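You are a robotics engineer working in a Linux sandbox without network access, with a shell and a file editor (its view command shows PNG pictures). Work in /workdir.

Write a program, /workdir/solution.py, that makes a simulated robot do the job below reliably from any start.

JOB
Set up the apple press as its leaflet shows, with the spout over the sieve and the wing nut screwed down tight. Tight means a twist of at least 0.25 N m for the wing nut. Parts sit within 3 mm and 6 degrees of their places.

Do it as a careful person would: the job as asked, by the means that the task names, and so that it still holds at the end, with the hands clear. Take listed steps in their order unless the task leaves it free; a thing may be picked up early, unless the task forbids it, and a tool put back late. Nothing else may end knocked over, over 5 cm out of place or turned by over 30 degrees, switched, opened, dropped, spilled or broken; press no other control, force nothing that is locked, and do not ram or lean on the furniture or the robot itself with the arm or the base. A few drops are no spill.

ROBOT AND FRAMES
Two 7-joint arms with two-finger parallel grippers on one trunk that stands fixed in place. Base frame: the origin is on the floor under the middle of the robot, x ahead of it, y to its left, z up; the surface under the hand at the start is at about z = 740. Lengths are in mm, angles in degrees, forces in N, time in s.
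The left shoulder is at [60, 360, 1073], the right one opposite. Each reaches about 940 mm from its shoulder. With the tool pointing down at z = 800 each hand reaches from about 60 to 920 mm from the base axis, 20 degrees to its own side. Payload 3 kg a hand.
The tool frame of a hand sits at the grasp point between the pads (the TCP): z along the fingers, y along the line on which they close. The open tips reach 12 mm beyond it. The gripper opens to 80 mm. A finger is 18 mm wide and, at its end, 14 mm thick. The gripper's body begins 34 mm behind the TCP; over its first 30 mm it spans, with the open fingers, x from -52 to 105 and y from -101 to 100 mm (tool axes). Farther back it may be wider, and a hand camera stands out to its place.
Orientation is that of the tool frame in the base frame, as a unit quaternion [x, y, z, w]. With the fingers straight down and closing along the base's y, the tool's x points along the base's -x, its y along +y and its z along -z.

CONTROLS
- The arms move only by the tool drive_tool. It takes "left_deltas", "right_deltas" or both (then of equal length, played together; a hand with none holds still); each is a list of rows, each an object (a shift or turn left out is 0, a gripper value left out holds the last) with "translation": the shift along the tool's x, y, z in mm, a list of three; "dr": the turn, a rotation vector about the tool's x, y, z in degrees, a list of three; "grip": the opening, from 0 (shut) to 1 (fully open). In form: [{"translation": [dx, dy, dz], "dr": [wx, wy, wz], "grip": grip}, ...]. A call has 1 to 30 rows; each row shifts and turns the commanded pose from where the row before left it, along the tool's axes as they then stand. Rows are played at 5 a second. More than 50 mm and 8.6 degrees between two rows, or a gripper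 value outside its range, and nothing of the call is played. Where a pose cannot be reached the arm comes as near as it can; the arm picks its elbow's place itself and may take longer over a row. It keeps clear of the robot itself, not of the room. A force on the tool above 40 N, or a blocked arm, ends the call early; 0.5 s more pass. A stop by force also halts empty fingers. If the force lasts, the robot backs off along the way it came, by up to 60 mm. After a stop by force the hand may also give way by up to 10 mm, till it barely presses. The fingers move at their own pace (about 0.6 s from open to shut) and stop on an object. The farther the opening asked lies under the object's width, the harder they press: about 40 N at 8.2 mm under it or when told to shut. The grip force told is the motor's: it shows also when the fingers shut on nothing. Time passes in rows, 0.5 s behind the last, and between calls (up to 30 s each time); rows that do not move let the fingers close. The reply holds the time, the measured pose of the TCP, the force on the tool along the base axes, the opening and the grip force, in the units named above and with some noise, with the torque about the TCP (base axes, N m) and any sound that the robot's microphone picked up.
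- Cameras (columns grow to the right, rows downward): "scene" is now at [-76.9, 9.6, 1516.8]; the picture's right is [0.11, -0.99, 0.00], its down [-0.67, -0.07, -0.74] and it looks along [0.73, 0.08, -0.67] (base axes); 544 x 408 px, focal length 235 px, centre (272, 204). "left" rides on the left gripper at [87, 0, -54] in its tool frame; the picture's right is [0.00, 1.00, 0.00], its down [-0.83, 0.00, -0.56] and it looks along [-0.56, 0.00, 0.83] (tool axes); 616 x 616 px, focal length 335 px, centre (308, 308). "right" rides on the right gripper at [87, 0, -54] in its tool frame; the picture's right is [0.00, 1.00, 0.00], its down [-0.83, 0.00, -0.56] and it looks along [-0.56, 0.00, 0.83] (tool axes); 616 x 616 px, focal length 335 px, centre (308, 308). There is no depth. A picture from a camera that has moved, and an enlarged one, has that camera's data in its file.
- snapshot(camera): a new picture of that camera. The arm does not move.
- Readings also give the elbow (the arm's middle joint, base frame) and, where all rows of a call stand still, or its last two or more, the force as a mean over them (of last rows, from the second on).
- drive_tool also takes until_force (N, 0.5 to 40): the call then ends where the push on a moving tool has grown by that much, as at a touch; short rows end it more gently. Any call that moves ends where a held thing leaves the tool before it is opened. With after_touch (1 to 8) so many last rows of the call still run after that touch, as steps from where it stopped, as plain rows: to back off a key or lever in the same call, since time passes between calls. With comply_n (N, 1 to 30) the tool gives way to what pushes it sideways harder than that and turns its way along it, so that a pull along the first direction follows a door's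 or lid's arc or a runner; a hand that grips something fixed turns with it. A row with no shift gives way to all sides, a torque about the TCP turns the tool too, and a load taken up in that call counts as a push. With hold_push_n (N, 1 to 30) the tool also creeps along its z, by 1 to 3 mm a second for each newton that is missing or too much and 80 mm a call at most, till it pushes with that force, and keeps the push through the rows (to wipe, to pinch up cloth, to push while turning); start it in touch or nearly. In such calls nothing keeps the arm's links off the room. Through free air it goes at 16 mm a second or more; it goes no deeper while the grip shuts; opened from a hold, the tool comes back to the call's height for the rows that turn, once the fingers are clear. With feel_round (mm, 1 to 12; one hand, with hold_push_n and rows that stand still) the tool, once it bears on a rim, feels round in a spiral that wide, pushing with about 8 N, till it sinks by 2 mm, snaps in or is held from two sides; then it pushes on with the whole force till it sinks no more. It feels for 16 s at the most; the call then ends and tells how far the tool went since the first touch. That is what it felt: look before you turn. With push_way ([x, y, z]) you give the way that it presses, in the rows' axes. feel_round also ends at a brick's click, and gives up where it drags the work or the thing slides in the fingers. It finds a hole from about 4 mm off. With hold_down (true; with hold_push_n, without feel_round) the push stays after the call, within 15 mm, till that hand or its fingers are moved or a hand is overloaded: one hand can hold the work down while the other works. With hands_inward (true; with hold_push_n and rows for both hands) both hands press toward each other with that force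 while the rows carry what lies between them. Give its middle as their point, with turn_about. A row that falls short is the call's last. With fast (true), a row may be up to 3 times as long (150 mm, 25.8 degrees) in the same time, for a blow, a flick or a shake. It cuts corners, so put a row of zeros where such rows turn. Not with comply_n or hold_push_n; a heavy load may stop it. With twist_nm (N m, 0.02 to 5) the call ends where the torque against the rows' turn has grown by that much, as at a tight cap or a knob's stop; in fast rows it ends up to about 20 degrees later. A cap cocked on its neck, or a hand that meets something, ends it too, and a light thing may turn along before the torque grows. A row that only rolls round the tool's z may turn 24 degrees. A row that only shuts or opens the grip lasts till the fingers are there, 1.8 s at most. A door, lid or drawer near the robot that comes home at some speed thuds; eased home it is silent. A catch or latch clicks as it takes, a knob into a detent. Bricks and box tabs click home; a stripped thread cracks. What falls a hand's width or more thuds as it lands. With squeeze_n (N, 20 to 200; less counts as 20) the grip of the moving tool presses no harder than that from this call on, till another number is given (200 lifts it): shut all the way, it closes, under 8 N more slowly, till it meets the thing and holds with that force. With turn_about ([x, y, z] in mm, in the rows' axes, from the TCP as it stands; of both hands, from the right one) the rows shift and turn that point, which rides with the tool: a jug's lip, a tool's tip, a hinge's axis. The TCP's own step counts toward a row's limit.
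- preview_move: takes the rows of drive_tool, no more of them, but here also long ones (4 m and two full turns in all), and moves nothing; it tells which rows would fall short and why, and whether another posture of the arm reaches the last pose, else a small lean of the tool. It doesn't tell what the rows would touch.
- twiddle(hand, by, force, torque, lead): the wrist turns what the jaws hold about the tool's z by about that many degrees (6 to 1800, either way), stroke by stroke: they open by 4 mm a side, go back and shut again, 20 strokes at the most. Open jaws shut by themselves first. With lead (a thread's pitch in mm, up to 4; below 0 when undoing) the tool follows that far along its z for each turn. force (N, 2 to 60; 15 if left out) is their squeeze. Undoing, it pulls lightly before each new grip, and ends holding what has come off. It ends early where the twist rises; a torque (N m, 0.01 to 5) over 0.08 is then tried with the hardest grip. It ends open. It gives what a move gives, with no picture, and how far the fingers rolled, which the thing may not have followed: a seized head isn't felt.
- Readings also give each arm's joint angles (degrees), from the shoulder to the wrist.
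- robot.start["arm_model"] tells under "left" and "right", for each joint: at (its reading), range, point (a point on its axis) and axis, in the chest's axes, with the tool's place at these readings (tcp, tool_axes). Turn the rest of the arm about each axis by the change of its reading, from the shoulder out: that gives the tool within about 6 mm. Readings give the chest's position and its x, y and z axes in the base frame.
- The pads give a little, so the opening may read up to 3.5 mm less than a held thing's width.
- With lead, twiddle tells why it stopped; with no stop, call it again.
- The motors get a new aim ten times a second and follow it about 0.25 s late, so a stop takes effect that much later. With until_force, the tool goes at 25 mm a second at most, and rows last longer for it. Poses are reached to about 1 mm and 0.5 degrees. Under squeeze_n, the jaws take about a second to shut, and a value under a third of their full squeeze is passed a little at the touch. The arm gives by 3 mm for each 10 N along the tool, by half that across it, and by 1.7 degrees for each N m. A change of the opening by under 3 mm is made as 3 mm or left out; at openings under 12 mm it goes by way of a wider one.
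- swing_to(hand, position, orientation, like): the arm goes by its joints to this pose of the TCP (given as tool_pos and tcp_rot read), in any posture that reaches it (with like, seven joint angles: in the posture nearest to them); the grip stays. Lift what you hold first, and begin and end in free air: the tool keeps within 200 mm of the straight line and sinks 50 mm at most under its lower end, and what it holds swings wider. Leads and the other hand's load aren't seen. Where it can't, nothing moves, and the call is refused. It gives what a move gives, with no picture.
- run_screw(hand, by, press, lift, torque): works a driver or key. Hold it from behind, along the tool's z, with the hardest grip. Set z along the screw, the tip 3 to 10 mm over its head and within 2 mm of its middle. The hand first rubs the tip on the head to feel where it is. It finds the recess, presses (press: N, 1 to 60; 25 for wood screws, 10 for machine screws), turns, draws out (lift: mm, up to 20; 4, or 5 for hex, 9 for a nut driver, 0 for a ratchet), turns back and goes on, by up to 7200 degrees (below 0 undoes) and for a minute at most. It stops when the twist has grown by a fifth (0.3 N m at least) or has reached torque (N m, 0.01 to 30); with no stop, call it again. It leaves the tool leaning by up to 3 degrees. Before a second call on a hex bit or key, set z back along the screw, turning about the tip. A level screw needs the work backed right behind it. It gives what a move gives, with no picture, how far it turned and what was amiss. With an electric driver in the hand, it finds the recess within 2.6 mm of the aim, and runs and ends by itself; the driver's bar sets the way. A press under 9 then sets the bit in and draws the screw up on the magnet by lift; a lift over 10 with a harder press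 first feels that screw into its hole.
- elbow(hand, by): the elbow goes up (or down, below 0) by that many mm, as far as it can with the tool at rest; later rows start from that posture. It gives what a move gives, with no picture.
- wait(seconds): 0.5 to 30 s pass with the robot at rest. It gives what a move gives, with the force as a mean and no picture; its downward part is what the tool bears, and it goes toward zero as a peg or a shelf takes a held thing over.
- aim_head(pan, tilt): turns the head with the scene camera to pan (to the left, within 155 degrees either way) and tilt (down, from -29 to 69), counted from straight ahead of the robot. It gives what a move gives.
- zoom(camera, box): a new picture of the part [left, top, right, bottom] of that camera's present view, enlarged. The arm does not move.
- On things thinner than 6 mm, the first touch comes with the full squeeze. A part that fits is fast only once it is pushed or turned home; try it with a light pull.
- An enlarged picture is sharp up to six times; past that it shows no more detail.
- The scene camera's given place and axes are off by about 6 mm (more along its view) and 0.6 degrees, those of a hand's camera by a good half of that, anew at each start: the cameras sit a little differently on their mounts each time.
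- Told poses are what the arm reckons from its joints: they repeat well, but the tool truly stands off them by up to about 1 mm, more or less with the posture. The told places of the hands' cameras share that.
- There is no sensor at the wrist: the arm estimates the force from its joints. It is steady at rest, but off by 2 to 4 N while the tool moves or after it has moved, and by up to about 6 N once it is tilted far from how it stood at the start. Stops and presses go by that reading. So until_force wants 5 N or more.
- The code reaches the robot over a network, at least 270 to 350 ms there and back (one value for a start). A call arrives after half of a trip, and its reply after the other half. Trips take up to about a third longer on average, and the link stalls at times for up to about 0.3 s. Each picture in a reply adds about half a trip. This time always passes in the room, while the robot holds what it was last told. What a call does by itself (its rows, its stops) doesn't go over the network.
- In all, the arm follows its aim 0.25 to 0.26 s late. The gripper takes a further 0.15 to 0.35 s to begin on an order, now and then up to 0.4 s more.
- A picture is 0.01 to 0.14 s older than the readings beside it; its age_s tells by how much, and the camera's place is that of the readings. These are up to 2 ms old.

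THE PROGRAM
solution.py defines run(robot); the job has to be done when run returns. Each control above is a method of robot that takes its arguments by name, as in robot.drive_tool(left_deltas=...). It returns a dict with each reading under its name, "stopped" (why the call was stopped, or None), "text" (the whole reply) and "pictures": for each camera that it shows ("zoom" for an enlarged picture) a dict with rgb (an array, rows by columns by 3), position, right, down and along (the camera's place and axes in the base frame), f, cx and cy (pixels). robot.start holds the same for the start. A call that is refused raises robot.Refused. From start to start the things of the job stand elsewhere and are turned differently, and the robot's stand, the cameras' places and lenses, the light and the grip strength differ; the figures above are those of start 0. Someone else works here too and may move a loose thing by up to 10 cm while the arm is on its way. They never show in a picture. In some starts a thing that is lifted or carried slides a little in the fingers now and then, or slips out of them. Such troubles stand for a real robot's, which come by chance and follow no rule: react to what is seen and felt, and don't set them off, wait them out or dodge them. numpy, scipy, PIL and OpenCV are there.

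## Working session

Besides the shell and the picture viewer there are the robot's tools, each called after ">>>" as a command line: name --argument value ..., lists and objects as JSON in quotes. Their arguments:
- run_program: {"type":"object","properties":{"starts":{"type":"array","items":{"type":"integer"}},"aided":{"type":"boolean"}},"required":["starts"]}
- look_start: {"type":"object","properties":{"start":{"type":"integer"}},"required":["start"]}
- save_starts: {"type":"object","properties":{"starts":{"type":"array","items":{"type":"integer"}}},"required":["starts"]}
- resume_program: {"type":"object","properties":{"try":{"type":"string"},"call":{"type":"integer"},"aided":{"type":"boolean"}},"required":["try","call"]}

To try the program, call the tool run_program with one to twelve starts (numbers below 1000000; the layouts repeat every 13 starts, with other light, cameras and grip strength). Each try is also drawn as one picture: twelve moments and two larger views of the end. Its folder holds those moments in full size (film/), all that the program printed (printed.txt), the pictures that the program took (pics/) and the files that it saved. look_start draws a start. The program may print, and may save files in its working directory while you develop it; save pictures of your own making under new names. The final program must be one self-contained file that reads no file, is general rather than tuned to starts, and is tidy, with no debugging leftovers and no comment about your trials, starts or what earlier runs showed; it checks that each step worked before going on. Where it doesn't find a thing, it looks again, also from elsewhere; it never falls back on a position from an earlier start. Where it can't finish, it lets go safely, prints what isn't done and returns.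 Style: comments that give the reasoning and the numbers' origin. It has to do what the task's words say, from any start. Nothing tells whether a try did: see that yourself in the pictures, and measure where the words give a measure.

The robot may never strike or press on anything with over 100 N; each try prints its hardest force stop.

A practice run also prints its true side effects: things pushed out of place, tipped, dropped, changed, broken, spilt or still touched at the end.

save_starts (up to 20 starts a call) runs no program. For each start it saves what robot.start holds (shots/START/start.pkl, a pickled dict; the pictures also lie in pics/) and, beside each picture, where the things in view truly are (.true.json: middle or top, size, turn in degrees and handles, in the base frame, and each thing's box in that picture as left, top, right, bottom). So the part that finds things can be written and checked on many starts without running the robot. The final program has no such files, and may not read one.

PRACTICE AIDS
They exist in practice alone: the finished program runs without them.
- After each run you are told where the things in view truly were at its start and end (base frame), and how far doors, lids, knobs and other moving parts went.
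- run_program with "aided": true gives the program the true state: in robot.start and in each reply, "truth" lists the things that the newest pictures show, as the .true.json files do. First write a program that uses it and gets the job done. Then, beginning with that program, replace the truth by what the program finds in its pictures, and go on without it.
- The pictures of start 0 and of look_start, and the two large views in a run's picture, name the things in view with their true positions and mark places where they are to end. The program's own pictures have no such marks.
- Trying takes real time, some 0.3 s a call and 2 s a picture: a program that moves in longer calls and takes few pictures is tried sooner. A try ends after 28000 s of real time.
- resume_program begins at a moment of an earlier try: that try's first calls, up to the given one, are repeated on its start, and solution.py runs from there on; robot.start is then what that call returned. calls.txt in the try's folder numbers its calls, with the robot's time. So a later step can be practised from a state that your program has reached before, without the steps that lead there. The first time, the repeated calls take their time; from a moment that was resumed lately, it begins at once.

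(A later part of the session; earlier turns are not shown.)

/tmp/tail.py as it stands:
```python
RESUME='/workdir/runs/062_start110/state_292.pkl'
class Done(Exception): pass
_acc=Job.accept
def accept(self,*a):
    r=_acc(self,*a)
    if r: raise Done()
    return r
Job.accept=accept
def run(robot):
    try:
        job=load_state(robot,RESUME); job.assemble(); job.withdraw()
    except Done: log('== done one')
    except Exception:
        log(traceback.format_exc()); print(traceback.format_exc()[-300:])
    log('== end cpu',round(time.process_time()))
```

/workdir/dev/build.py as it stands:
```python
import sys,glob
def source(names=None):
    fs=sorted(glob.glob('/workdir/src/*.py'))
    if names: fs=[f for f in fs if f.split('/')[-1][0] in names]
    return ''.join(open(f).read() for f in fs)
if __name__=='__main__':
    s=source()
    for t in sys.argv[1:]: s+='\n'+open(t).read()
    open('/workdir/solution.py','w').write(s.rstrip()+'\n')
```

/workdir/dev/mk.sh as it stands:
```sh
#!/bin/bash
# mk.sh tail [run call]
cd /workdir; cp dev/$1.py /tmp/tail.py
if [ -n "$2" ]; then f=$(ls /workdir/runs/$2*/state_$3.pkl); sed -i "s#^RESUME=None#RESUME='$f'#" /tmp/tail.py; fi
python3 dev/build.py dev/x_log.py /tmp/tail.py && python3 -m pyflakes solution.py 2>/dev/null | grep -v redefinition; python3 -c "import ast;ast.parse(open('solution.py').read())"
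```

>>> resume_program --try "062_start110" --call 292 --aided true

```text
start 110: the program ran to its end; ended at 1276 s after 155 calls; force stops 0; side effects: none; picture: runs/064_start110/film.png
truly, at the start (base frame, mm): press stand middle [595.0, 104.0, 873.0], turned -88.0 degrees; juice beaker middle [516.0, 264.0, 765.0], turned -101.0 degrees; juice sieve middle [827.0, 326.0, 753.0], turned 124.0 degrees; drip pan middle [666.0, 341.0, 751.0], turned -99.0 degrees; slatted cage middle [740.0, -86.0, 780.0], turned -166.0 degrees; apple pulp bag middle [717.0, 511.0, 776.0], turned 134.0 degrees; half-moon board middle [637.0, -245.0, 756.0], turned -95.0 degrees; apple pulp bag middle [958.0, 343.0, 776.0], turned 2.0 degrees; half-moon board middle [696.0, -429.0, 756.0], turned -147.0 degrees; pressing block middle [790.0, 81.0, 750.0], turned -24.0 degrees; pressing block middle [533.0, -253.0, 750.0], turned -166.0 degrees; pressing block middle [620.0, -111.0, 750.0], turned -69.0 degrees; pressing block middle [759.0, -255.0, 750.0], turned 169.0 degrees; pressure plate middle [513.0, -346.0, 750.0], turned 137.0 degrees; wing nut middle [526.0, 383.0, 755.0], turned -83.0 degrees; press leaflet middle [968.0, -23.0, 873.0], turned -88.0 degrees
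truly, at the end (base frame, mm): press stand middle [595.0, 104.0, 873.0], turned -88.0 degrees; juice beaker middle [522.0, 102.0, 783.0], turned -130.0 degrees; juice sieve middle [522.0, 103.0, 803.0], turned 111.0 degrees; drip pan middle [614.0, 105.0, 831.0], turned -89.0 degrees; slatted cage middle [626.0, 104.0, 863.0], turned -107.0 degrees; apple pulp bag middle [599.0, 105.0, 859.0], turned 90.0 degrees; half-moon board middle [637.0, -245.0, 756.0], turned -95.0 degrees; apple pulp bag middle [654.0, 108.0, 859.0], turned -88.0 degrees; half-moon board middle [696.0, -429.0, 756.0], turned -147.0 degrees; pressing block middle [803.0, 279.0, 750.0], turned -24.0 degrees; pressing block middle [533.0, -253.0, 750.0], turned -166.0 degrees; pressing block middle [620.0, 576.0, 750.0], turned -30.0 degrees; pressing block middle [759.0, -255.0, 750.0], turned 169.0 degrees; pressure plate middle [513.0, -346.0, 750.0], turned 137.0 degrees; wing nut middle [526.0, 383.0, 755.0], turned -83.0 degrees; press leaflet middle [968.0, -23.0, 873.0], turned -88.0 degrees
Looking again: a pulp bag slipped out of the fingers.
```

```bash
cd /workdir; bash dev/mk.sh x_run
```

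```text
(no output)
```

>>> run_program --starts '[118,119,120,121,122,123,124,125,126,127,128,129]' --aided true

```text
start 118: the program ran to its end; ended at 76 s after 34 calls; force stops 0; side effects: none; picture: runs/065_start118/film.png
truly, at the start (base frame, mm): press stand middle [580.0, 90.0, 873.0], turned -96.0 degrees; juice beaker middle [794.0, 202.0, 765.0], turned -84.0 degrees; juice sieve middle [496.0, 487.0, 753.0], turned 29.0 degrees; drip pan middle [645.0, 324.0, 751.0], turned -91.0 degrees; slatted cage middle [839.0, -210.0, 780.0], turned -39.0 degrees; apple pulp bag middle [623.0, 565.0, 776.0], turned -42.0 degrees; half-moon board middle [593.0, -390.0, 756.0], turned -63.0 degrees; apple pulp bag middle [803.0, 570.0, 776.0], turned -120.0 degrees; half-moon board middle [797.0, 91.0, 756.0], turned -14.0 degrees; pressing block middle [494.0, -323.0, 750.0], turned -95.0 degrees; pressing block middle [534.0, -109.0, 750.0], turned -27.0 degrees; pressing block middle [604.0, -188.0, 750.0], turned 92.0 degrees; pressing block middle [689.0, -96.0, 750.0], turned 50.0 degrees; pressure plate middle [485.0, -204.0, 750.0], turned 6.0 degrees; wing nut middle [475.0, 273.0, 755.0], turned -128.0 degrees
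truly, at the end (base frame, mm): press stand middle [545.0, 20.0, 873.0], turned -96.0 degrees; juice beaker middle [794.0, 202.0, 765.0], turned -84.0 degrees; juice sieve middle [496.0, 487.0, 753.0], turned 29.0 degrees; drip pan middle [645.0, 324.0, 751.0], turned -91.0 degrees; slatted cage middle [839.0, -210.0, 780.0], turned -39.0 degrees; apple pulp bag middle [623.0, 565.0, 776.0], turned -42.0 degrees; half-moon board middle [593.0, -390.0, 756.0], turned -63.0 degrees; apple pulp bag middle [803.0, 570.0, 776.0], turned -120.0 degrees; half-moon board middle [797.0, 91.0, 756.0], turned -14.0 degrees; pressing block middle [494.0, -323.0, 750.0], turned -95.0 degrees; pressing block middle [534.0, -109.0, 750.0], turned -27.0 degrees; pressing block middle [604.0, -188.0, 750.0], turned 92.0 degrees; pressing block middle [689.0, -96.0, 750.0], turned 50.0 degrees; pressure plate middle [485.0, -204.0, 750.0], turned 6.0 degrees; wing nut middle [475.0, 273.0, 755.0], turned -128.0 degrees
Giving up: the right camera could not be calibrated. Not done: placing a beaker, placing a sieve, placing a drip pan, placing a cage, placing a pulp bag, placing a pulp bag, placing a half-moon board, placing a half-moon board, placing a block, placing a block, placing a block, placing a block, placing a pressure plate, placing a wing nut, tightening the nut.

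start 119: the program ran to its end; ended at 1538 s after 584 calls; force stops 0; side effects: none; picture: runs/065_start119/film.png
truly, at the start (base frame, mm): press stand middle [594.0, 8.0, 873.0], turned -92.0 degrees; juice beaker middle [496.0, 167.0, 765.0], turned -99.0 degrees; juice sieve middle [535.0, 293.0, 753.0], turned -80.0 degrees; drip pan middle [678.0, 230.0, 751.0], turned -91.0 degrees; slatted cage middle [747.0, -192.0, 780.0], turned -64.0 degrees; apple pulp bag middle [674.0, 384.0, 776.0], turned -72.0 degrees; half-moon board middle [747.0, -500.0, 756.0], turned 62.0 degrees; apple pulp bag middle [823.0, 362.0, 776.0], turned -76.0 degrees; half-moon board middle [681.0, -343.0, 756.0], turned -164.0 degrees; pressing block middle [552.0, -148.0, 750.0], turned 180.0 degrees; pressing block middle [510.0, -394.0, 750.0], turned -27.0 degrees; pressing block middle [522.0, -237.0, 750.0], turned 51.0 degrees; pressing block middle [553.0, -316.0, 750.0], turned 6.0 degrees; pressure plate middle [556.0, -522.0, 750.0], turned 84.0 degrees; wing nut middle [513.0, 447.0, 755.0], turned 115.0 degrees
truly, at the end (base frame, mm): press stand middle [594.0, 8.0, 873.0], turned -92.0 degrees; juice beaker middle [522.0, 11.0, 783.0], turned -71.0 degrees; juice sieve middle [522.0, 12.0, 803.0], turned 174.0 degrees; drip pan middle [613.0, 8.0, 831.0], turned -92.0 degrees; slatted cage middle [624.0, 9.0, 863.0], turned -56.0 degrees; apple pulp bag middle [597.0, 8.0, 859.0], turned 86.0 degrees; half-moon board middle [597.0, 8.0, 911.0], turned 89.0 degrees; apple pulp bag middle [652.0, 9.0, 859.0], turned -92.0 degrees; half-moon board middle [651.0, 7.0, 911.0], turned -92.0 degrees; pressing block middle [601.0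, 9.0, 957.0], turned -91.0 degrees; pressing block middle [647.0, 7.0, 957.0], turned 89.0 degrees; pressing block middle [623.0, -14.0, 937.0], turned -1.0 degrees; pressing block middle [625.0, 30.0, 937.0], turned 178.0 degrees; pressure plate middle [623.0, 7.0, 977.0], turned 128.0 degrees; wing nut middle [624.0, 8.0, 1007.0], turned 92.0 degrees
Looking again: the fingers did not close on a beaker as they should.
Looking again: a half-moon board slipped out of the fingers.
The press is set up and the nut is tight.

start 120: the program ran to its end; ended at 1820 s after 729 calls; force stops 0; side effects: none; picture: runs/065_start120/film.png
truly, at the start (base frame, mm): press stand middle [625.0, 120.0, 873.0], turned 90.0 degrees; juice beaker middle [536.0, 307.0, 765.0], turned 79.0 degrees; juice sieve middle [540.0, 445.0, 753.0], turned -80.0 degrees; drip pan middle [698.0, 354.0, 751.0], turned -97.0 degrees; slatted cage middle [783.0, -52.0, 780.0], turned -93.0 degrees; apple pulp bag middle [736.0, 544.0, 776.0], turned -94.0 degrees; half-moon board middle [659.0, -282.0, 756.0], turned 3.0 degrees; apple pulp bag middle [923.0, 422.0, 776.0], turned -98.0 degrees; half-moon board middle [836.0, 156.0, 756.0], turned 29.0 degrees; pressing block middle [684.0, -194.0, 750.0], turned 54.0 degrees; pressing block middle [674.0, -86.0, 750.0], turned -113.0 degrees; pressing block middle [853.0, -183.0, 750.0], turned -44.0 degrees; pressing block middle [758.0, -363.0, 750.0], turned 8.0 degrees; pressure plate middle [577.0, -182.0, 750.0], turned -132.0 degrees; wing nut middle [646.0, 560.0, 755.0], turned 150.0 degrees
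truly, at the end (base frame, mm): press stand middle [625.0, 120.0, 873.0], turned 90.0 degrees; juice beaker middle [698.0, 120.0, 783.0], turned 109.0 degrees; juice sieve middle [698.0, 119.0, 803.0], turned -64.0 degrees; drip pan middle [607.0, 119.0, 831.0], turned 90.0 degrees; slatted cage middle [596.0, 120.0, 863.0], turned -35.0 degrees; apple pulp bag middle [623.0, 120.0, 859.0], turned -90.0 degrees; half-moon board middle [624.0, 119.0, 911.0], turned -90.0 degrees; apple pulp bag middle [569.0, 120.0, 859.0], turned 90.0 degrees; half-moon board middle [569.0, 119.0, 911.0], turned 91.0 degrees; pressing block middle [596.0, 96.0, 937.0], turned -180.0 degrees; pressing block middle [619.0, 119.0, 957.0], turned -90.0 degrees; pressing block middle [596.0, 142.0, 937.0], turned -180.0 degrees; pressing block middle [573.0, 118.0, 957.0], turned 90.0 degrees; pressure plate middle [596.0, 119.0, 977.0], turned -103.0 degrees; wing nut middle [595.0, 120.0, 1007.0], turned 103.0 degrees
Looking again: the fingers met something on their way to a pulp bag.
Looking again: the fingers met something on their way to a pulp bag.
Looking again: a block slipped out of the fingers.
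Looking again: a block slipped out of the fingers.
The press is set up and the nut is tight.

start 121: the program ran to its end; ended at 1441 s after 542 calls; force stops 0; side effects: none; picture: runs/065_start121/film.png
truly, at the start (base frame, mm): press stand middle [655.0, 90.0, 873.0], turned -90.0 degrees; juice beaker middle [564.0, 260.0, 765.0], turned 38.0 degrees; juice sieve middle [564.0, 358.0, 753.0], turned 175.0 degrees; drip pan middle [723.0, 329.0, 751.0], turned -94.0 degrees; slatted cage middle [742.0, -98.0, 780.0], turned -96.0 degrees; apple pulp bag middle [682.0, 553.0, 776.0], turned -127.0 degrees; half-moon board middle [703.0, -240.0, 756.0], turned 134.0 degrees; apple pulp bag middle [895.0, 483.0, 776.0], turned -177.0 degrees; half-moon board middle [828.0, -296.0, 756.0], turned -77.0 degrees; pressing block middle [577.0, -48.0, 750.0], turned -8.0 degrees; pressing block middle [815.0, 39.0, 750.0], turned -83.0 degrees; pressing block middle [565.0, -158.0, 750.0], turned -51.0 degrees; pressing block middle [555.0, -340.0, 750.0], turned 125.0 degrees; pressure plate middle [707.0, -351.0, 750.0], turned -90.0 degrees; wing nut middle [563.0, 514.0, 755.0], turned -130.0 degrees
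truly, at the end (base frame, mm): press stand middle [655.0, 90.0, 873.0], turned -90.0 degrees; juice beaker middle [581.0, 90.0, 783.0], turned 59.0 degrees; juice sieve middle [582.0, 90.0, 803.0], turned 176.0 degrees; drip pan middle [673.0, 89.0, 831.0], turned -90.0 degrees; slatted cage middle [685.0, 89.0, 863.0], turned -56.0 degrees; apple pulp bag middle [659.0, 90.0, 859.0], turned 90.0 degrees; half-moon board middle [657.0, 88.0, 911.0], turned 90.0 degrees; apple pulp bag middle [712.0, 89.0, 859.0], turned -90.0 degrees; half-moon board middle [964.0, -349.0, 756.0], turned -135.0 degrees; pressing block middle [577.0, -48.0, 750.0], turned -8.0 degrees; pressing block middle [815.0, 39.0, 750.0], turned -83.0 degrees; pressing block middle [565.0, -158.0, 750.0], turned -51.0 degrees; pressing block middle [555.0, -340.0, 750.0], turned 125.0 degrees; pressure plate middle [707.0, -351.0, 750.0], turned -90.0 degrees; wing nut middle [563.0, 514.0, 755.0], turned -130.0 degrees
Looking again: a drip pan slipped out of the fingers.
Looking again: the fingers did not close on a pulp bag as they should.
Looking again: a half-moon board slipped out of the fingers.
Looking again: no hand can get at a half-moon board.
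Looking again: no hand can get at a half-moon board.
Looking again: no hand can get at a half-moon board.
Looking again: no hand can get at a half-moon board.
Giving up: no hand can get at a half-moon board. Not done: placing a half-moon board, placing a block, placing a block, placing a block, placing a block, placing a pressure plate, placing a wing nut, tightening the nut.

start 122: the program ran to its end; ended at 1237 s after 471 calls; force stops 0; side effects: none; picture: runs/065_start122/film.png
truly, at the start (base frame, mm): press stand middle [648.0, 49.0, 873.0], turned -105.0 degrees; juice beaker middle [560.0, 249.0, 765.0], turned -120.0 degrees; juice sieve middle [596.0, 529.0, 753.0], turned -169.0 degrees; drip pan middle [752.0, 266.0, 751.0], turned -90.0 degrees; slatted cage middle [879.0, -17.0, 780.0], turned 169.0 degrees; apple pulp bag middle [575.0, 361.0, 776.0], turned -117.0 degrees; half-moon board middle [903.0, -246.0, 756.0], turned -54.0 degrees; apple pulp bag middle [738.0, 452.0, 776.0], turned -29.0 degrees; half-moon board middle [751.0, -228.0, 756.0], turned 83.0 degrees; pressing block middle [652.0, -145.0, 750.0], turned -23.0 degrees; pressing block middle [624.0, -292.0, 750.0], turned 16.0 degrees; pressing block middle [543.0, -160.0, 750.0], turned 20.0 degrees; pressing block middle [833.0, -386.0, 750.0], turned -114.0 degrees; pressure plate middle [611.0, -405.0, 750.0], turned -39.0 degrees; wing nut middle [880.0, 436.0, 755.0], turned 64.0 degrees
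truly, at the end (base frame, mm): press stand middle [648.0, 49.0, 873.0], turned -105.0 degrees; juice beaker middle [578.0, 69.0, 783.0], turned -120.0 degrees; juice sieve middle [578.0, 69.0, 803.0], turned 161.0 degrees; drip pan middle [667.0, 44.0, 831.0], turned -105.0 degrees; slatted cage middle [677.0, 41.0, 863.0], turned 111.0 degrees; apple pulp bag middle [651.0, 48.0, 859.0], turned 75.0 degrees; half-moon board middle [704.0, 35.0, 911.0], turned -105.0 degrees; apple pulp bag middle [703.0, 33.0, 859.0], turned -105.0 degrees; half-moon board middle [651.0, 47.0, 911.0], turned 75.0 degrees; pressing block middle [656.0, 46.0, 957.0], turned -104.0 degrees; pressing block middle [683.0, 63.0, 937.0], turned 165.0 degrees; pressing block middle [672.0, 18.0, 937.0], turned -15.0 degrees; pressing block middle [699.0, 34.0, 957.0], turned -105.0 degrees; pressure plate middle [677.0, 40.0, 977.0], turned -9.0 degrees; wing nut middle [677.0, 41.0, 1007.0], turned 90.0 degrees
The press is set up and the nut is tight.

start 123: the program ran to its end; ended at 1642 s after 655 calls; force stops 0; side effects: none; picture: runs/065_start123/film.png
truly, at the start (base frame, mm): press stand middle [595.0, 104.0, 873.0], turned -88.0 degrees; juice beaker middle [516.0, 264.0, 765.0], turned -101.0 degrees; juice sieve middle [827.0, 326.0, 753.0], turned 124.0 degrees; drip pan middle [666.0, 341.0, 751.0], turned -99.0 degrees; slatted cage middle [740.0, -86.0, 780.0], turned -166.0 degrees; apple pulp bag middle [717.0, 511.0, 776.0], turned 134.0 degrees; half-moon board middle [637.0, -245.0, 756.0], turned -95.0 degrees; apple pulp bag middle [958.0, 343.0, 776.0], turned 2.0 degrees; half-moon board middle [696.0, -429.0, 756.0],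 turned -147.0 degrees; pressing block middle [790.0, 81.0, 750.0], turned -24.0 degrees; pressing block middle [533.0, -253.0, 750.0], turned -166.0 degrees; pressing block middle [620.0, -111.0, 750.0], turned -69.0 degrees; pressing block middle [759.0, -255.0, 750.0], turned 169.0 degrees; pressure plate middle [513.0, -346.0, 750.0], turned 137.0 degrees; wing nut middle [526.0, 383.0, 755.0], turned -83.0 degrees; press leaflet middle [968.0, -23.0, 873.0], turned -88.0 degrees
truly, at the end (base frame, mm): press stand middle [595.0, 104.0, 873.0], turned -88.0 degrees; juice beaker middle [522.0, 103.0, 783.0], turned -130.0 degrees; juice sieve middle [521.0, 103.0, 803.0], turned 111.0 degrees; drip pan middle [614.0, 104.0, 831.0], turned -88.0 degrees; slatted cage middle [625.0, 105.0, 863.0], turned -107.0 degrees; apple pulp bag middle [598.0, 105.0, 859.0], turned 91.0 degrees; half-moon board middle [599.0, 104.0, 911.0], turned 92.0 degrees; apple pulp bag middle [652.0, 104.0, 859.0], turned -87.0 degrees; half-moon board middle [653.0, 105.0, 911.0], turned -88.0 degrees; pressing block middle [626.0, 82.0, 937.0], turned 1.0 degrees; pressing block middle [626.0, 127.0, 937.0], turned 1.0 degrees; pressing block middle [602.0, 105.0, 957.0], turned -89.0 degrees; pressing block middle [649.0, 105.0, 957.0], turned -89.0 degrees; pressure plate middle [626.0, 104.0, 977.0], turned -102.0 degrees; wing nut middle [625.0, 105.0, 1007.0], turned -83.0 degrees
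Looking again: the fingers did not close on a block as they should.
The press is set up and the nut is tight.

start 124: the program ran to its end; ended at 2039 s after 820 calls; force stops 0; side effects: none; picture: runs/065_start124/film.png
truly, at the start (base frame, mm): press stand middle [606.0, 54.0, 873.0], turned -91.0 degrees; juice beaker middle [515.0, 220.0, 765.0], turned -60.0 degrees; juice sieve middle [542.0, 338.0, 753.0], turned 28.0 degrees; drip pan middle [696.0, 268.0, 751.0], turned 164.0 degrees; slatted cage middle [757.0, -142.0, 780.0], turned -26.0 degrees; apple pulp bag middle [600.0, 532.0, 776.0], turned 110.0 degrees; half-moon board middle [596.0, -216.0, 756.0], turned 82.0 degrees; apple pulp bag middle [805.0, 498.0, 776.0], turned 78.0 degrees; half-moon board middle [735.0, -295.0, 756.0], turned -1.0 degrees; pressing block middle [823.0, 34.0, 750.0], turned 6.0 degrees; pressing block middle [507.0, -129.0, 750.0], turned 1.0 degrees; pressing block middle [510.0, -231.0, 750.0], turned 69.0 degrees; pressing block middle [612.0, -451.0, 750.0], turned 123.0 degrees; pressure plate middle [488.0, -348.0, 750.0], turned 0.0 degrees; wing nut middle [460.0, 396.0, 755.0], turned 96.0 degrees
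truly, at the end (base frame, mm): press stand middle [606.0, 54.0, 873.0], turned -91.0 degrees; juice beaker middle [533.0, 55.0, 783.0], turned -106.0 degrees; juice sieve middle [533.0, 56.0, 803.0], turned -93.0 degrees; drip pan middle [625.0, 54.0, 831.0], turned -92.0 degrees; slatted cage middle [636.0, 53.0, 863.0], turned -163.0 degrees; apple pulp bag middle [663.0, 53.0, 859.0], turned -91.0 degrees; half-moon board middle [609.0, 54.0, 911.0], turned 89.0 degrees; apple pulp bag middle [609.0, 54.0, 859.0], turned 89.0 degrees; half-moon board middle [663.0, 52.0, 911.0], turned -91.0 degrees; pressing block middle [613.0, 55.0, 957.0], turned 89.0 degrees; pressing block middle [636.0, 29.0, 937.0], turned 179.0 degrees; pressing block middle [637.0, 76.0, 937.0], turned 179.0 degrees; pressing block middle [659.0, 54.0, 957.0], turned -91.0 degrees; pressure plate middle [635.0, 53.0, 977.0], turned 104.0 degrees; wing nut middle [636.0, 53.0, 1007.0], turned 95.0 degrees
Looking again: a pulp bag slipped out of the fingers.
Looking again: a block slipped out of the fingers.
Looking again: a block slipped out of the fingers.
Looking again: a block would not go in.
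The press is set up and the nut is tight.

start 125: the program ran to its end; ended at 1149 s after 433 calls; force stops 0; side effects: none; picture: runs/065_start125/film.png
truly, at the start (base frame, mm): press stand middle [619.0, 42.0, 873.0], turned -91.0 degrees; juice beaker middle [621.0, 210.0, 765.0], turned -100.0 degrees; juice sieve middle [530.0, 240.0, 753.0], turned 0.0 degrees; drip pan middle [837.0, 258.0, 751.0], turned 78.0 degrees; slatted cage middle [850.0, -63.0, 780.0], turned -73.0 degrees; apple pulp bag middle [674.0, 330.0, 776.0], turned -108.0 degrees; half-moon board middle [687.0, -252.0, 756.0], turned -94.0 degrees; apple pulp bag middle [871.0, 443.0, 776.0], turned 109.0 degrees; half-moon board middle [877.0, -290.0, 756.0], turned 126.0 degrees; pressing block middle [571.0, -106.0, 750.0], turned -90.0 degrees; pressing block middle [593.0, -480.0, 750.0], turned 63.0 degrees; pressing block middle [590.0, -366.0, 750.0], turned 81.0 degrees; pressing block middle [547.0, -223.0, 750.0], turned 78.0 degrees; pressure plate middle [733.0, -458.0, 750.0], turned -62.0 degrees; wing nut middle [581.0, 504.0, 755.0], turned -2.0 degrees
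truly, at the end (base frame, mm): press stand middle [619.0, 42.0, 873.0], turned -91.0 degrees; juice beaker middle [546.0, 44.0, 783.0], turned -87.0 degrees; juice sieve middle [546.0, 44.0, 803.0], turned -31.0 degrees; drip pan middle [637.0, 41.0, 831.0], turned -91.0 degrees; slatted cage middle [649.0, 42.0, 863.0], turned -145.0 degrees; apple pulp bag middle [622.0, 42.0, 859.0], turned 88.0 degrees; half-moon board middle [622.0, 42.0, 911.0], turned 89.0 degrees; apple pulp bag middle [676.0, 40.0, 859.0], turned -91.0 degrees; half-moon board middle [678.0, 40.0, 911.0], turned -91.0 degrees; pressing block middle [649.0, 18.0, 937.0], turned 177.0 degrees; pressing block middle [672.0, 40.0, 957.0], turned 88.0 degrees; pressing block middle [625.0, 41.0, 957.0], turned 87.0 degrees; pressing block middle [651.0, 63.0, 937.0], turned 178.0 degrees; pressure plate middle [649.0, 41.0, 977.0], turned -34.0 degrees; wing nut middle [649.0, 41.0, 1007.0], turned -82.0 degrees
The press is set up and the nut is tight.

start 126: the program ran to its end; ended at 1302 s after 509 calls; force stops 0; side effects: none; picture: runs/065_start126/film.png
truly, at the start (base frame, mm): press stand middle [594.0, 63.0, 873.0], turned -96.0 degrees; juice beaker middle [555.0, 370.0, 765.0], turned -180.0 degrees; juice sieve middle [481.0, 217.0, 753.0], turned 142.0 degrees; drip pan middle [694.0, 269.0, 751.0], turned -91.0 degrees; slatted cage middle [755.0, -123.0, 780.0], turned 84.0 degrees; apple pulp bag middle [638.0, 501.0, 776.0], turned 148.0 degrees; half-moon board middle [639.0, -340.0, 756.0], turned -87.0 degrees; apple pulp bag middle [769.0, 431.0, 776.0], turned 112.0 degrees; half-moon board middle [842.0, -261.0, 756.0], turned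 34.0 degrees; pressing block middle [613.0, -239.0, 750.0], turned 153.0 degrees; pressing block middle [720.0, -459.0, 750.0], turned -155.0 degrees; pressing block middle [635.0, -110.0, 750.0], turned -84.0 degrees; pressing block middle [527.0, -148.0, 750.0], turned 156.0 degrees; pressure plate middle [553.0, -343.0, 750.0], turned -93.0 degrees; wing nut middle [530.0, 495.0, 755.0], turned -84.0 degrees
truly, at the end (base frame, mm): press stand middle [594.0, 63.0, 873.0], turned -96.0 degrees; juice beaker middle [522.0, 71.0, 783.0], turned 174.0 degrees; juice sieve middle [522.0, 71.0, 803.0], turned 106.0 degrees; drip pan middle [613.0, 61.0, 831.0], turned -96.0 degrees; slatted cage middle [625.0, 59.0, 863.0], turned 102.0 degrees; apple pulp bag middle [597.0, 64.0, 859.0], turned 84.0 degrees; half-moon board middle [598.0, 62.0, 911.0], turned 84.0 degrees; apple pulp bag middle [652.0, 57.0, 859.0], turned -96.0 degrees; half-moon board middle [653.0, 56.0, 911.0], turned -96.0 degrees; pressing block middle [629.0, 82.0, 937.0], turned -7.0 degrees; pressing block middle [648.0, 57.0, 957.0], turned -97.0 degrees; pressing block middle [603.0, 62.0, 957.0], turned -97.0 degrees; pressing block middle [622.0, 37.0, 937.0], turned 176.0 degrees; pressure plate middle [625.0, 59.0, 977.0], turned -55.0 degrees; wing nut middle [624.0, 60.0, 1007.0], turned -118.0 degrees
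Looking again: a block slipped out of the fingers.
The press is set up and the nut is tight.

start 127: the program ran to its end; ended at 1278 s after 501 calls; force stops 0; side effects: none; picture: runs/065_start127/film.png
truly, at the start (base frame, mm): press stand middle [577.0, 53.0, 873.0], turned -86.0 degrees; juice beaker middle [505.0, 498.0, 765.0], turned 88.0 degrees; juice sieve middle [542.0, 291.0, 753.0], turned -93.0 degrees; drip pan middle [785.0, 258.0, 751.0], turned -94.0 degrees; slatted cage middle [791.0, -159.0, 780.0], turned 42.0 degrees; apple pulp bag middle [619.0, 197.0, 776.0], turned -177.0 degrees; half-moon board middle [671.0, -472.0, 756.0], turned -176.0 degrees; apple pulp bag middle [754.0, 432.0, 776.0], turned 110.0 degrees; half-moon board middle [775.0, -357.0, 756.0], turned 101.0 degrees; pressing block middle [493.0, -146.0, 750.0], turned -85.0 degrees; pressing block middle [454.0, -254.0, 750.0], turned -81.0 degrees; pressing block middle [587.0, -175.0, 750.0], turned 134.0 degrees; pressing block middle [609.0, -285.0, 750.0], turned 115.0 degrees; pressure plate middle [511.0, -379.0, 750.0], turned 161.0 degrees; wing nut middle [583.0, 456.0, 755.0], turned 90.0 degrees
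truly, at the end (base frame, mm): press stand middle [577.0, 53.0, 873.0], turned -86.0 degrees; juice beaker middle [504.0, 48.0, 783.0], turned -43.0 degrees; juice sieve middle [504.0, 48.0, 803.0], turned 148.0 degrees; drip pan middle [595.0, 54.0, 831.0], turned -86.0 degrees; slatted cage middle [607.0, 55.0, 863.0], turned 40.0 degrees; apple pulp bag middle [633.0, 57.0, 859.0], turned -86.0 degrees; half-moon board middle [634.0, 57.0, 911.0], turned -85.0 degrees; apple pulp bag middle [580.0, 52.0, 859.0], turned 94.0 degrees; half-moon board middle [579.0, 53.0, 911.0], turned 94.0 degrees; pressing block middle [604.0, 78.0, 937.0], turned 4.0 degrees; pressing block middle [629.0, 59.0, 957.0], turned -87.0 degrees; pressing block middle [608.0, 32.0, 937.0], turned 4.0 degrees; pressing block middle [583.0, 54.0, 957.0], turned 94.0 degrees; pressure plate middle [606.0, 55.0, 977.0], turned -120.0 degrees; wing nut middle [607.0, 55.0, 1007.0], turned -91.0 degrees
Looking again: the fingers did not close on a sieve as they should.
The press is set up and the nut is tight.

start 128: the program ran to its end; ended at 1150 s after 460 calls; force stops 0; side effects: none; picture: runs/065_start128/film.png
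truly, at the start (base frame, mm): press stand middle [666.0, 89.0, 873.0], turned -90.0 degrees; juice beaker middle [525.0, 244.0, 765.0], turned 20.0 degrees; juice sieve middle [523.0, 375.0, 753.0], turned 129.0 degrees; drip pan middle [698.0, 300.0, 751.0], turned -82.0 degrees; slatted cage middle [706.0, -125.0, 780.0], turned -15.0 degrees; apple pulp bag middle [644.0, 474.0, 776.0], turned -91.0 degrees; half-moon board middle [647.0, -288.0, 756.0], turned -83.0 degrees; apple pulp bag middle [861.0, 468.0, 776.0], turned 163.0 degrees; half-moon board middle [730.0, -343.0, 756.0], turned 86.0 degrees; pressing block middle [513.0, -66.0, 750.0], turned -106.0 degrees; pressing block middle [503.0, -192.0, 750.0], turned -168.0 degrees; pressing block middle [460.0, -282.0, 750.0], turned 85.0 degrees; pressing block middle [578.0, -383.0, 750.0], turned -10.0 degrees; pressure plate middle [545.0, -278.0, 750.0], turned -151.0 degrees; wing nut middle [505.0, 486.0, 755.0], turned -101.0 degrees
truly, at the end (base frame, mm): press stand middle [666.0, 89.0, 873.0], turned -90.0 degrees; juice beaker middle [592.0, 89.0, 783.0], turned -10.0 degrees; juice sieve middle [593.0, 90.0, 803.0], turned 9.0 degrees; drip pan middle [685.0, 89.0, 831.0], turned -90.0 degrees; slatted cage middle [697.0, 88.0, 863.0], turned -144.0 degrees; apple pulp bag middle [669.0, 89.0, 859.0], turned 90.0 degrees; half-moon board middle [723.0, 88.0, 911.0], turned -90.0 degrees; apple pulp bag middle [722.0, 88.0, 859.0], turned -88.0 degrees; half-moon board middle [668.0, 88.0, 911.0], turned 89.0 degrees; pressing block middle [718.0, 89.0, 957.0], turned -90.0 degrees; pressing block middle [695.0, 67.0, 937.0], turned 0.0 degrees; pressing block middle [672.0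, 90.0, 957.0], turned 89.0 degrees; pressing block middle [695.0, 112.0, 937.0], turned 179.0 degrees; pressure plate middle [695.0, 89.0, 977.0], turned -136.0 degrees; wing nut middle [696.0, 89.0, 1007.0], turned -103.0 degrees
The press is set up and the nut is tight.

start 129: the program ran to its end; ended at 1519 s after 577 calls; force stops 0; side effects: none; picture: runs/065_start129/film.png
truly, at the start (base frame, mm): press stand middle [641.0, -30.0, 873.0], turned 94.0 degrees; juice beaker middle [517.0, 218.0, 765.0], turned 31.0 degrees; juice sieve middle [756.0, 347.0, 753.0], turned -83.0 degrees; drip pan middle [798.0, 210.0, 751.0], turned 91.0 degrees; slatted cage middle [756.0, -214.0, 780.0], turned -4.0 degrees; apple pulp bag middle [632.0, 215.0, 776.0], turned 75.0 degrees; half-moon board middle [662.0, -442.0, 756.0], turned -162.0 degrees; apple pulp bag middle [817.0, 465.0, 776.0], turned -146.0 degrees; half-moon board middle [867.0, -362.0, 756.0], turned 79.0 degrees; pressing block middle [639.0, -236.0, 750.0], turned 99.0 degrees; pressing block middle [468.0, -21.0, 750.0], turned 103.0 degrees; pressing block middle [517.0, -188.0, 750.0], turned 111.0 degrees; pressing block middle [580.0, -289.0, 750.0], turned -80.0 degrees; pressure plate middle [460.0, -478.0, 750.0], turned -121.0 degrees; wing nut middle [620.0, 411.0, 755.0], turned -160.0 degrees
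truly, at the end (base frame, mm): press stand middle [640.0, -30.0, 873.0], turned 94.0 degrees; juice beaker middle [714.0, -24.0, 783.0], turned -172.0 degrees; juice sieve middle [715.0, -23.0, 803.0], turned 132.0 degrees; drip pan middle [623.0, -31.0, 831.0], turned 95.0 degrees; slatted cage middle [611.0, -33.0, 863.0], turned 22.0 degrees; apple pulp bag middle [584.0, -34.0, 859.0], turned 95.0 degrees; half-moon board middle [638.0, -31.0, 911.0], turned -85.0 degrees; apple pulp bag middle [639.0, -31.0, 859.0], turned -85.0 degrees; half-moon board middle [584.0, -34.0, 911.0], turned 94.0 degrees; pressing block middle [609.0, -10.0, 937.0], turned 5.0 degrees; pressing block middle [634.0, -30.0, 957.0], turned 95.0 degrees; pressing block middle [588.0, -34.0, 957.0], turned -85.0 degrees; pressing block middle [613.0, -56.0, 937.0], turned -176.0 degrees; pressure plate middle [611.0, -33.0, 977.0], turned -41.0 degrees; wing nut middle [610.0, -32.0, 1007.0], turned -93.0 degrees
Looking again: a beaker slipped out of the fingers.
Looking again: the fingers caught on something.
The press is set up and the nut is tight.
```

```bash
cd /workdir; cut -c1-170 runs/065_start118/log.txt | grep -v "err\|fit" | tail -42; grep -n "STATE\|TROUBLE\|== " runs/065_start121/log.txt | tail -22 | cut -c1-170
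```

```text
   1 t=2 drive l n=9  p=[429.1, 489.9, 1109.9] F=[0.1, -1.0, 0.2] M=[0.06, 0.15, 0.14] o=80.0 g=0.1 q7=-13.1 q=[-3.8, -30.3, -13.8]  
   2 t=5 drive r n=7  p=[429.9, -489.5, 1109.8] F=[-0.3, 0.1, -1.7] M=[-0.1, 0.12, -0.13] o=80.0 g=0.0 q7=-14.1 q=[-6.2, -29.8, -11.7]  
   3 t=8 drive l n=9  p=[647.5, 420.0, 1096.0] F=[0.5, -0.2, 0.7] M=[-0.05, 0.19, -0.04] o=80.0 g=0.1 q7=-6.8 q=[1.8, 19.4, -8.4]  
   4 snapshot left 
   5 t=11 drive l n=11  p=[650.7, 133.1, 1095.7] F=[-0.2, -0.3, 1.6] M=[0.21, 0.0, 0.11] o=80.0 g=0.1 q7=6.5 q=[18.2, 29.0, 3.0]  
   6 snapshot left 
   7 t=17 drive l n=22  p=[761.3, 86.3, 1096.8] F=[-0.6, -1.3, -0.9] M=[0.14, -0.02, 0.36] o=80.0 g=0.1 q7=-111.7 q=[12.2, 25.4, 15.7]  
   8 snapshot left 
   9 t=20 drive l n=11  p=[790.9, 385.4, 1096.4] F=[-0.4, 0.3, -0.4] M=[-0.08, 0.01, 0.16] o=80.0 g=0.1 q7=-141.1 q=[-12.8, 18.3, 12.6]  
  10 snapshot left 
  11 t=26 drive l n=24  p=[430.4, 489.4, 1111.7] F=[-0.3, -0.1, 1.0] M=[-0.03, 0.0, -0.02] o=80.0 g=0.0 q7=-19.1 q=[-18.5, -29.0, -0.7]  
  12 t=29 drive r n=9  p=[647.6, -419.3, 1095.5] F=[-1.8, -1.7, 0.6] M=[0.21, 0.04, -0.01] o=80.0 g=0.1 q7=-6.1 q=[-0.4, 19.5, -5.7]  
  13 snapshot right 
  14 t=33 drive r n=11  p=[648.4, -133.8, 1096.0] F=[-0.7, -1.0, -0.7] M=[0.1, 0.03, 0.06] o=80.0 g=0.1 q7=6.6 q=[16.4, 28.3, 5.5]  
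  15 snapshot right 
  16 t=38 drive r n=22  p=[761.5, -85.3, 1096.6] F=[-0.9, -0.5, -1.4] M=[-0.3, -0.07, -0.15] o=80.0 g=0.0 q7=-111.1 q=[10.8, 25.9, 17.8]  
  17 snapshot right 
  18 t=42 drive r n=11  p=[792.2, -386.0, 1096.2] F=[-1.7, -2.1, -1.1] M=[-0.11, 0.0, -0.11] o=80.0 g=0.0 q7=-140.8 q=[-14.8, 18.6, 14.7]  
  19 snapshot right 
  20 t=50 drive r n=29  p=[543.7, 119.4, 1062.7] F=[1.0, -0.7, -2.5] M=[0.01, 0.0, -0.03] o=80.0 g=0.1 q7=78.2 q=[35.7, 25.6, 6.9]  
  21 t=52 wait r n=0 {'seconds': 0.5} p=[543.7, 119.4, 1062.7] F=[0.9, -0.6, -2.4] M=[0.02, -0.01, -0.03] o=80.0 g=0.0 q7=78.2 q=[35.7, 25.6, 6.9]  
  22 zoom right [113, 140, 492, 519]
  23 t=56 drive r n=11  p=[466.3, 42.6, 1060.9] F=[1.6, -0.9, -2.3] M=[0.04, 0.14, 0.01] o=80.0 g=0.0 q7=25.1 q=[33.2, 4.9, 11.7]  
  24 t=57 wait r n=0 {'seconds': 0.5} p=[466.3, 42.6, 1061.0] F=[1.7, -0.8, -2.3] M=[0.03, 0.15, 0.01] o=80.0 g=0.0 q7=25.2 q=[33.2, 4.9, 11.7]  
  25 zoom right [117, 141, 514, 538]
  26 t=60 drive r n=12  p=[584.9, -22.1, 1070.3] F=[-2.0, 1.0, -1.3] M=[-0.09, -0.02, -0.16] o=80.0 g=0.2 q7=-52.4 q=[23.7, 15.0, 11.4]  
  27 t=62 wait r n=0 {'seconds': 0.5} p=[584.9, -22.1, 1070.3] F=[-2.0, 1.0, -1.5] M=[-0.08, -0.01, -0.16] o=80.0 g=0.1 q7=-52.4 q=[23.7, 15.0, 11.4]  
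  28 zoom right [160, 191, 471, 502]
  29 t=65 drive r n=10  p=[587.7, 82.3, 1069.8] F=[-0.8, -1.7, -2.3] M=[-0.03, -0.09, -0.09] o=80.0 g=0.0 q7=-81.1 q=[33.0, 24.8, 15.9]  
  30 t=67 wait r n=0 {'seconds': 0.5} p=[587.7, 82.2, 1069.9] F=[-0.8, -1.6, -2.3] M=[-0.05, -0.09, -0.09] o=80.0 g=0.1 q7=-81.1 q=[33.0, 24.8, 15.9]  
  31 zoom right [164, 151, 447, 434]
calib [-3.31 -0.98 -1.78  0.6   0.64 -1.77] [607.8   79.16 740.35] -4.407043614518035 0.20879253426517183
TROUBLE survey the right camera could not be calibrated
  32 t=70 drive l n=4  p=[430.4, 490.0, 1110.3] F=[0.9, -0.2, 0.2] M=[-0.1, 0.15, -0.14] o=80.0 g=0.1 q7=-18.7 q=[-18.5, -28.9, -0.7]  
  33 t=75 drive r n=22  p=[429.3, -490.8, 1110.1] F=[-0.2, 1.0, -1.8] M=[-0.12, 0.02, 0.04] o=80.0 g=0.0 q7=-13.3 q=[-4.9, -29.9, -12.7]  
  34 t=76 swing r n=0 {'hand': 'right', 'position': [429.3, -490.8, 1110.1], 'orientation': [0.001, 1.0, -0.001, -0.002], 'like': [-21.118904206964903, -29.10955139971409
== end cpu 4
757:TROUBLE advance no hand can get at a half-moon board
758:STATE 407
759:== recover
787:== inspect
811:STATE 440
812:TROUBLE advance no hand can get at a half-moon board
813:STATE 440
814:== recover
842:== inspect
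866:STATE 473
867:TROUBLE advance no hand can get at a half-moon board
868:STATE 473
869:== recover
897:== inspect
921:STATE 506
922:TROUBLE advance no hand can get at a half-moon board
923:STATE 506
924:== recover
952:== inspect
976:STATE 539
977:TROUBLE advance no hand can get at a half-moon board
983:== end cpu 169
```

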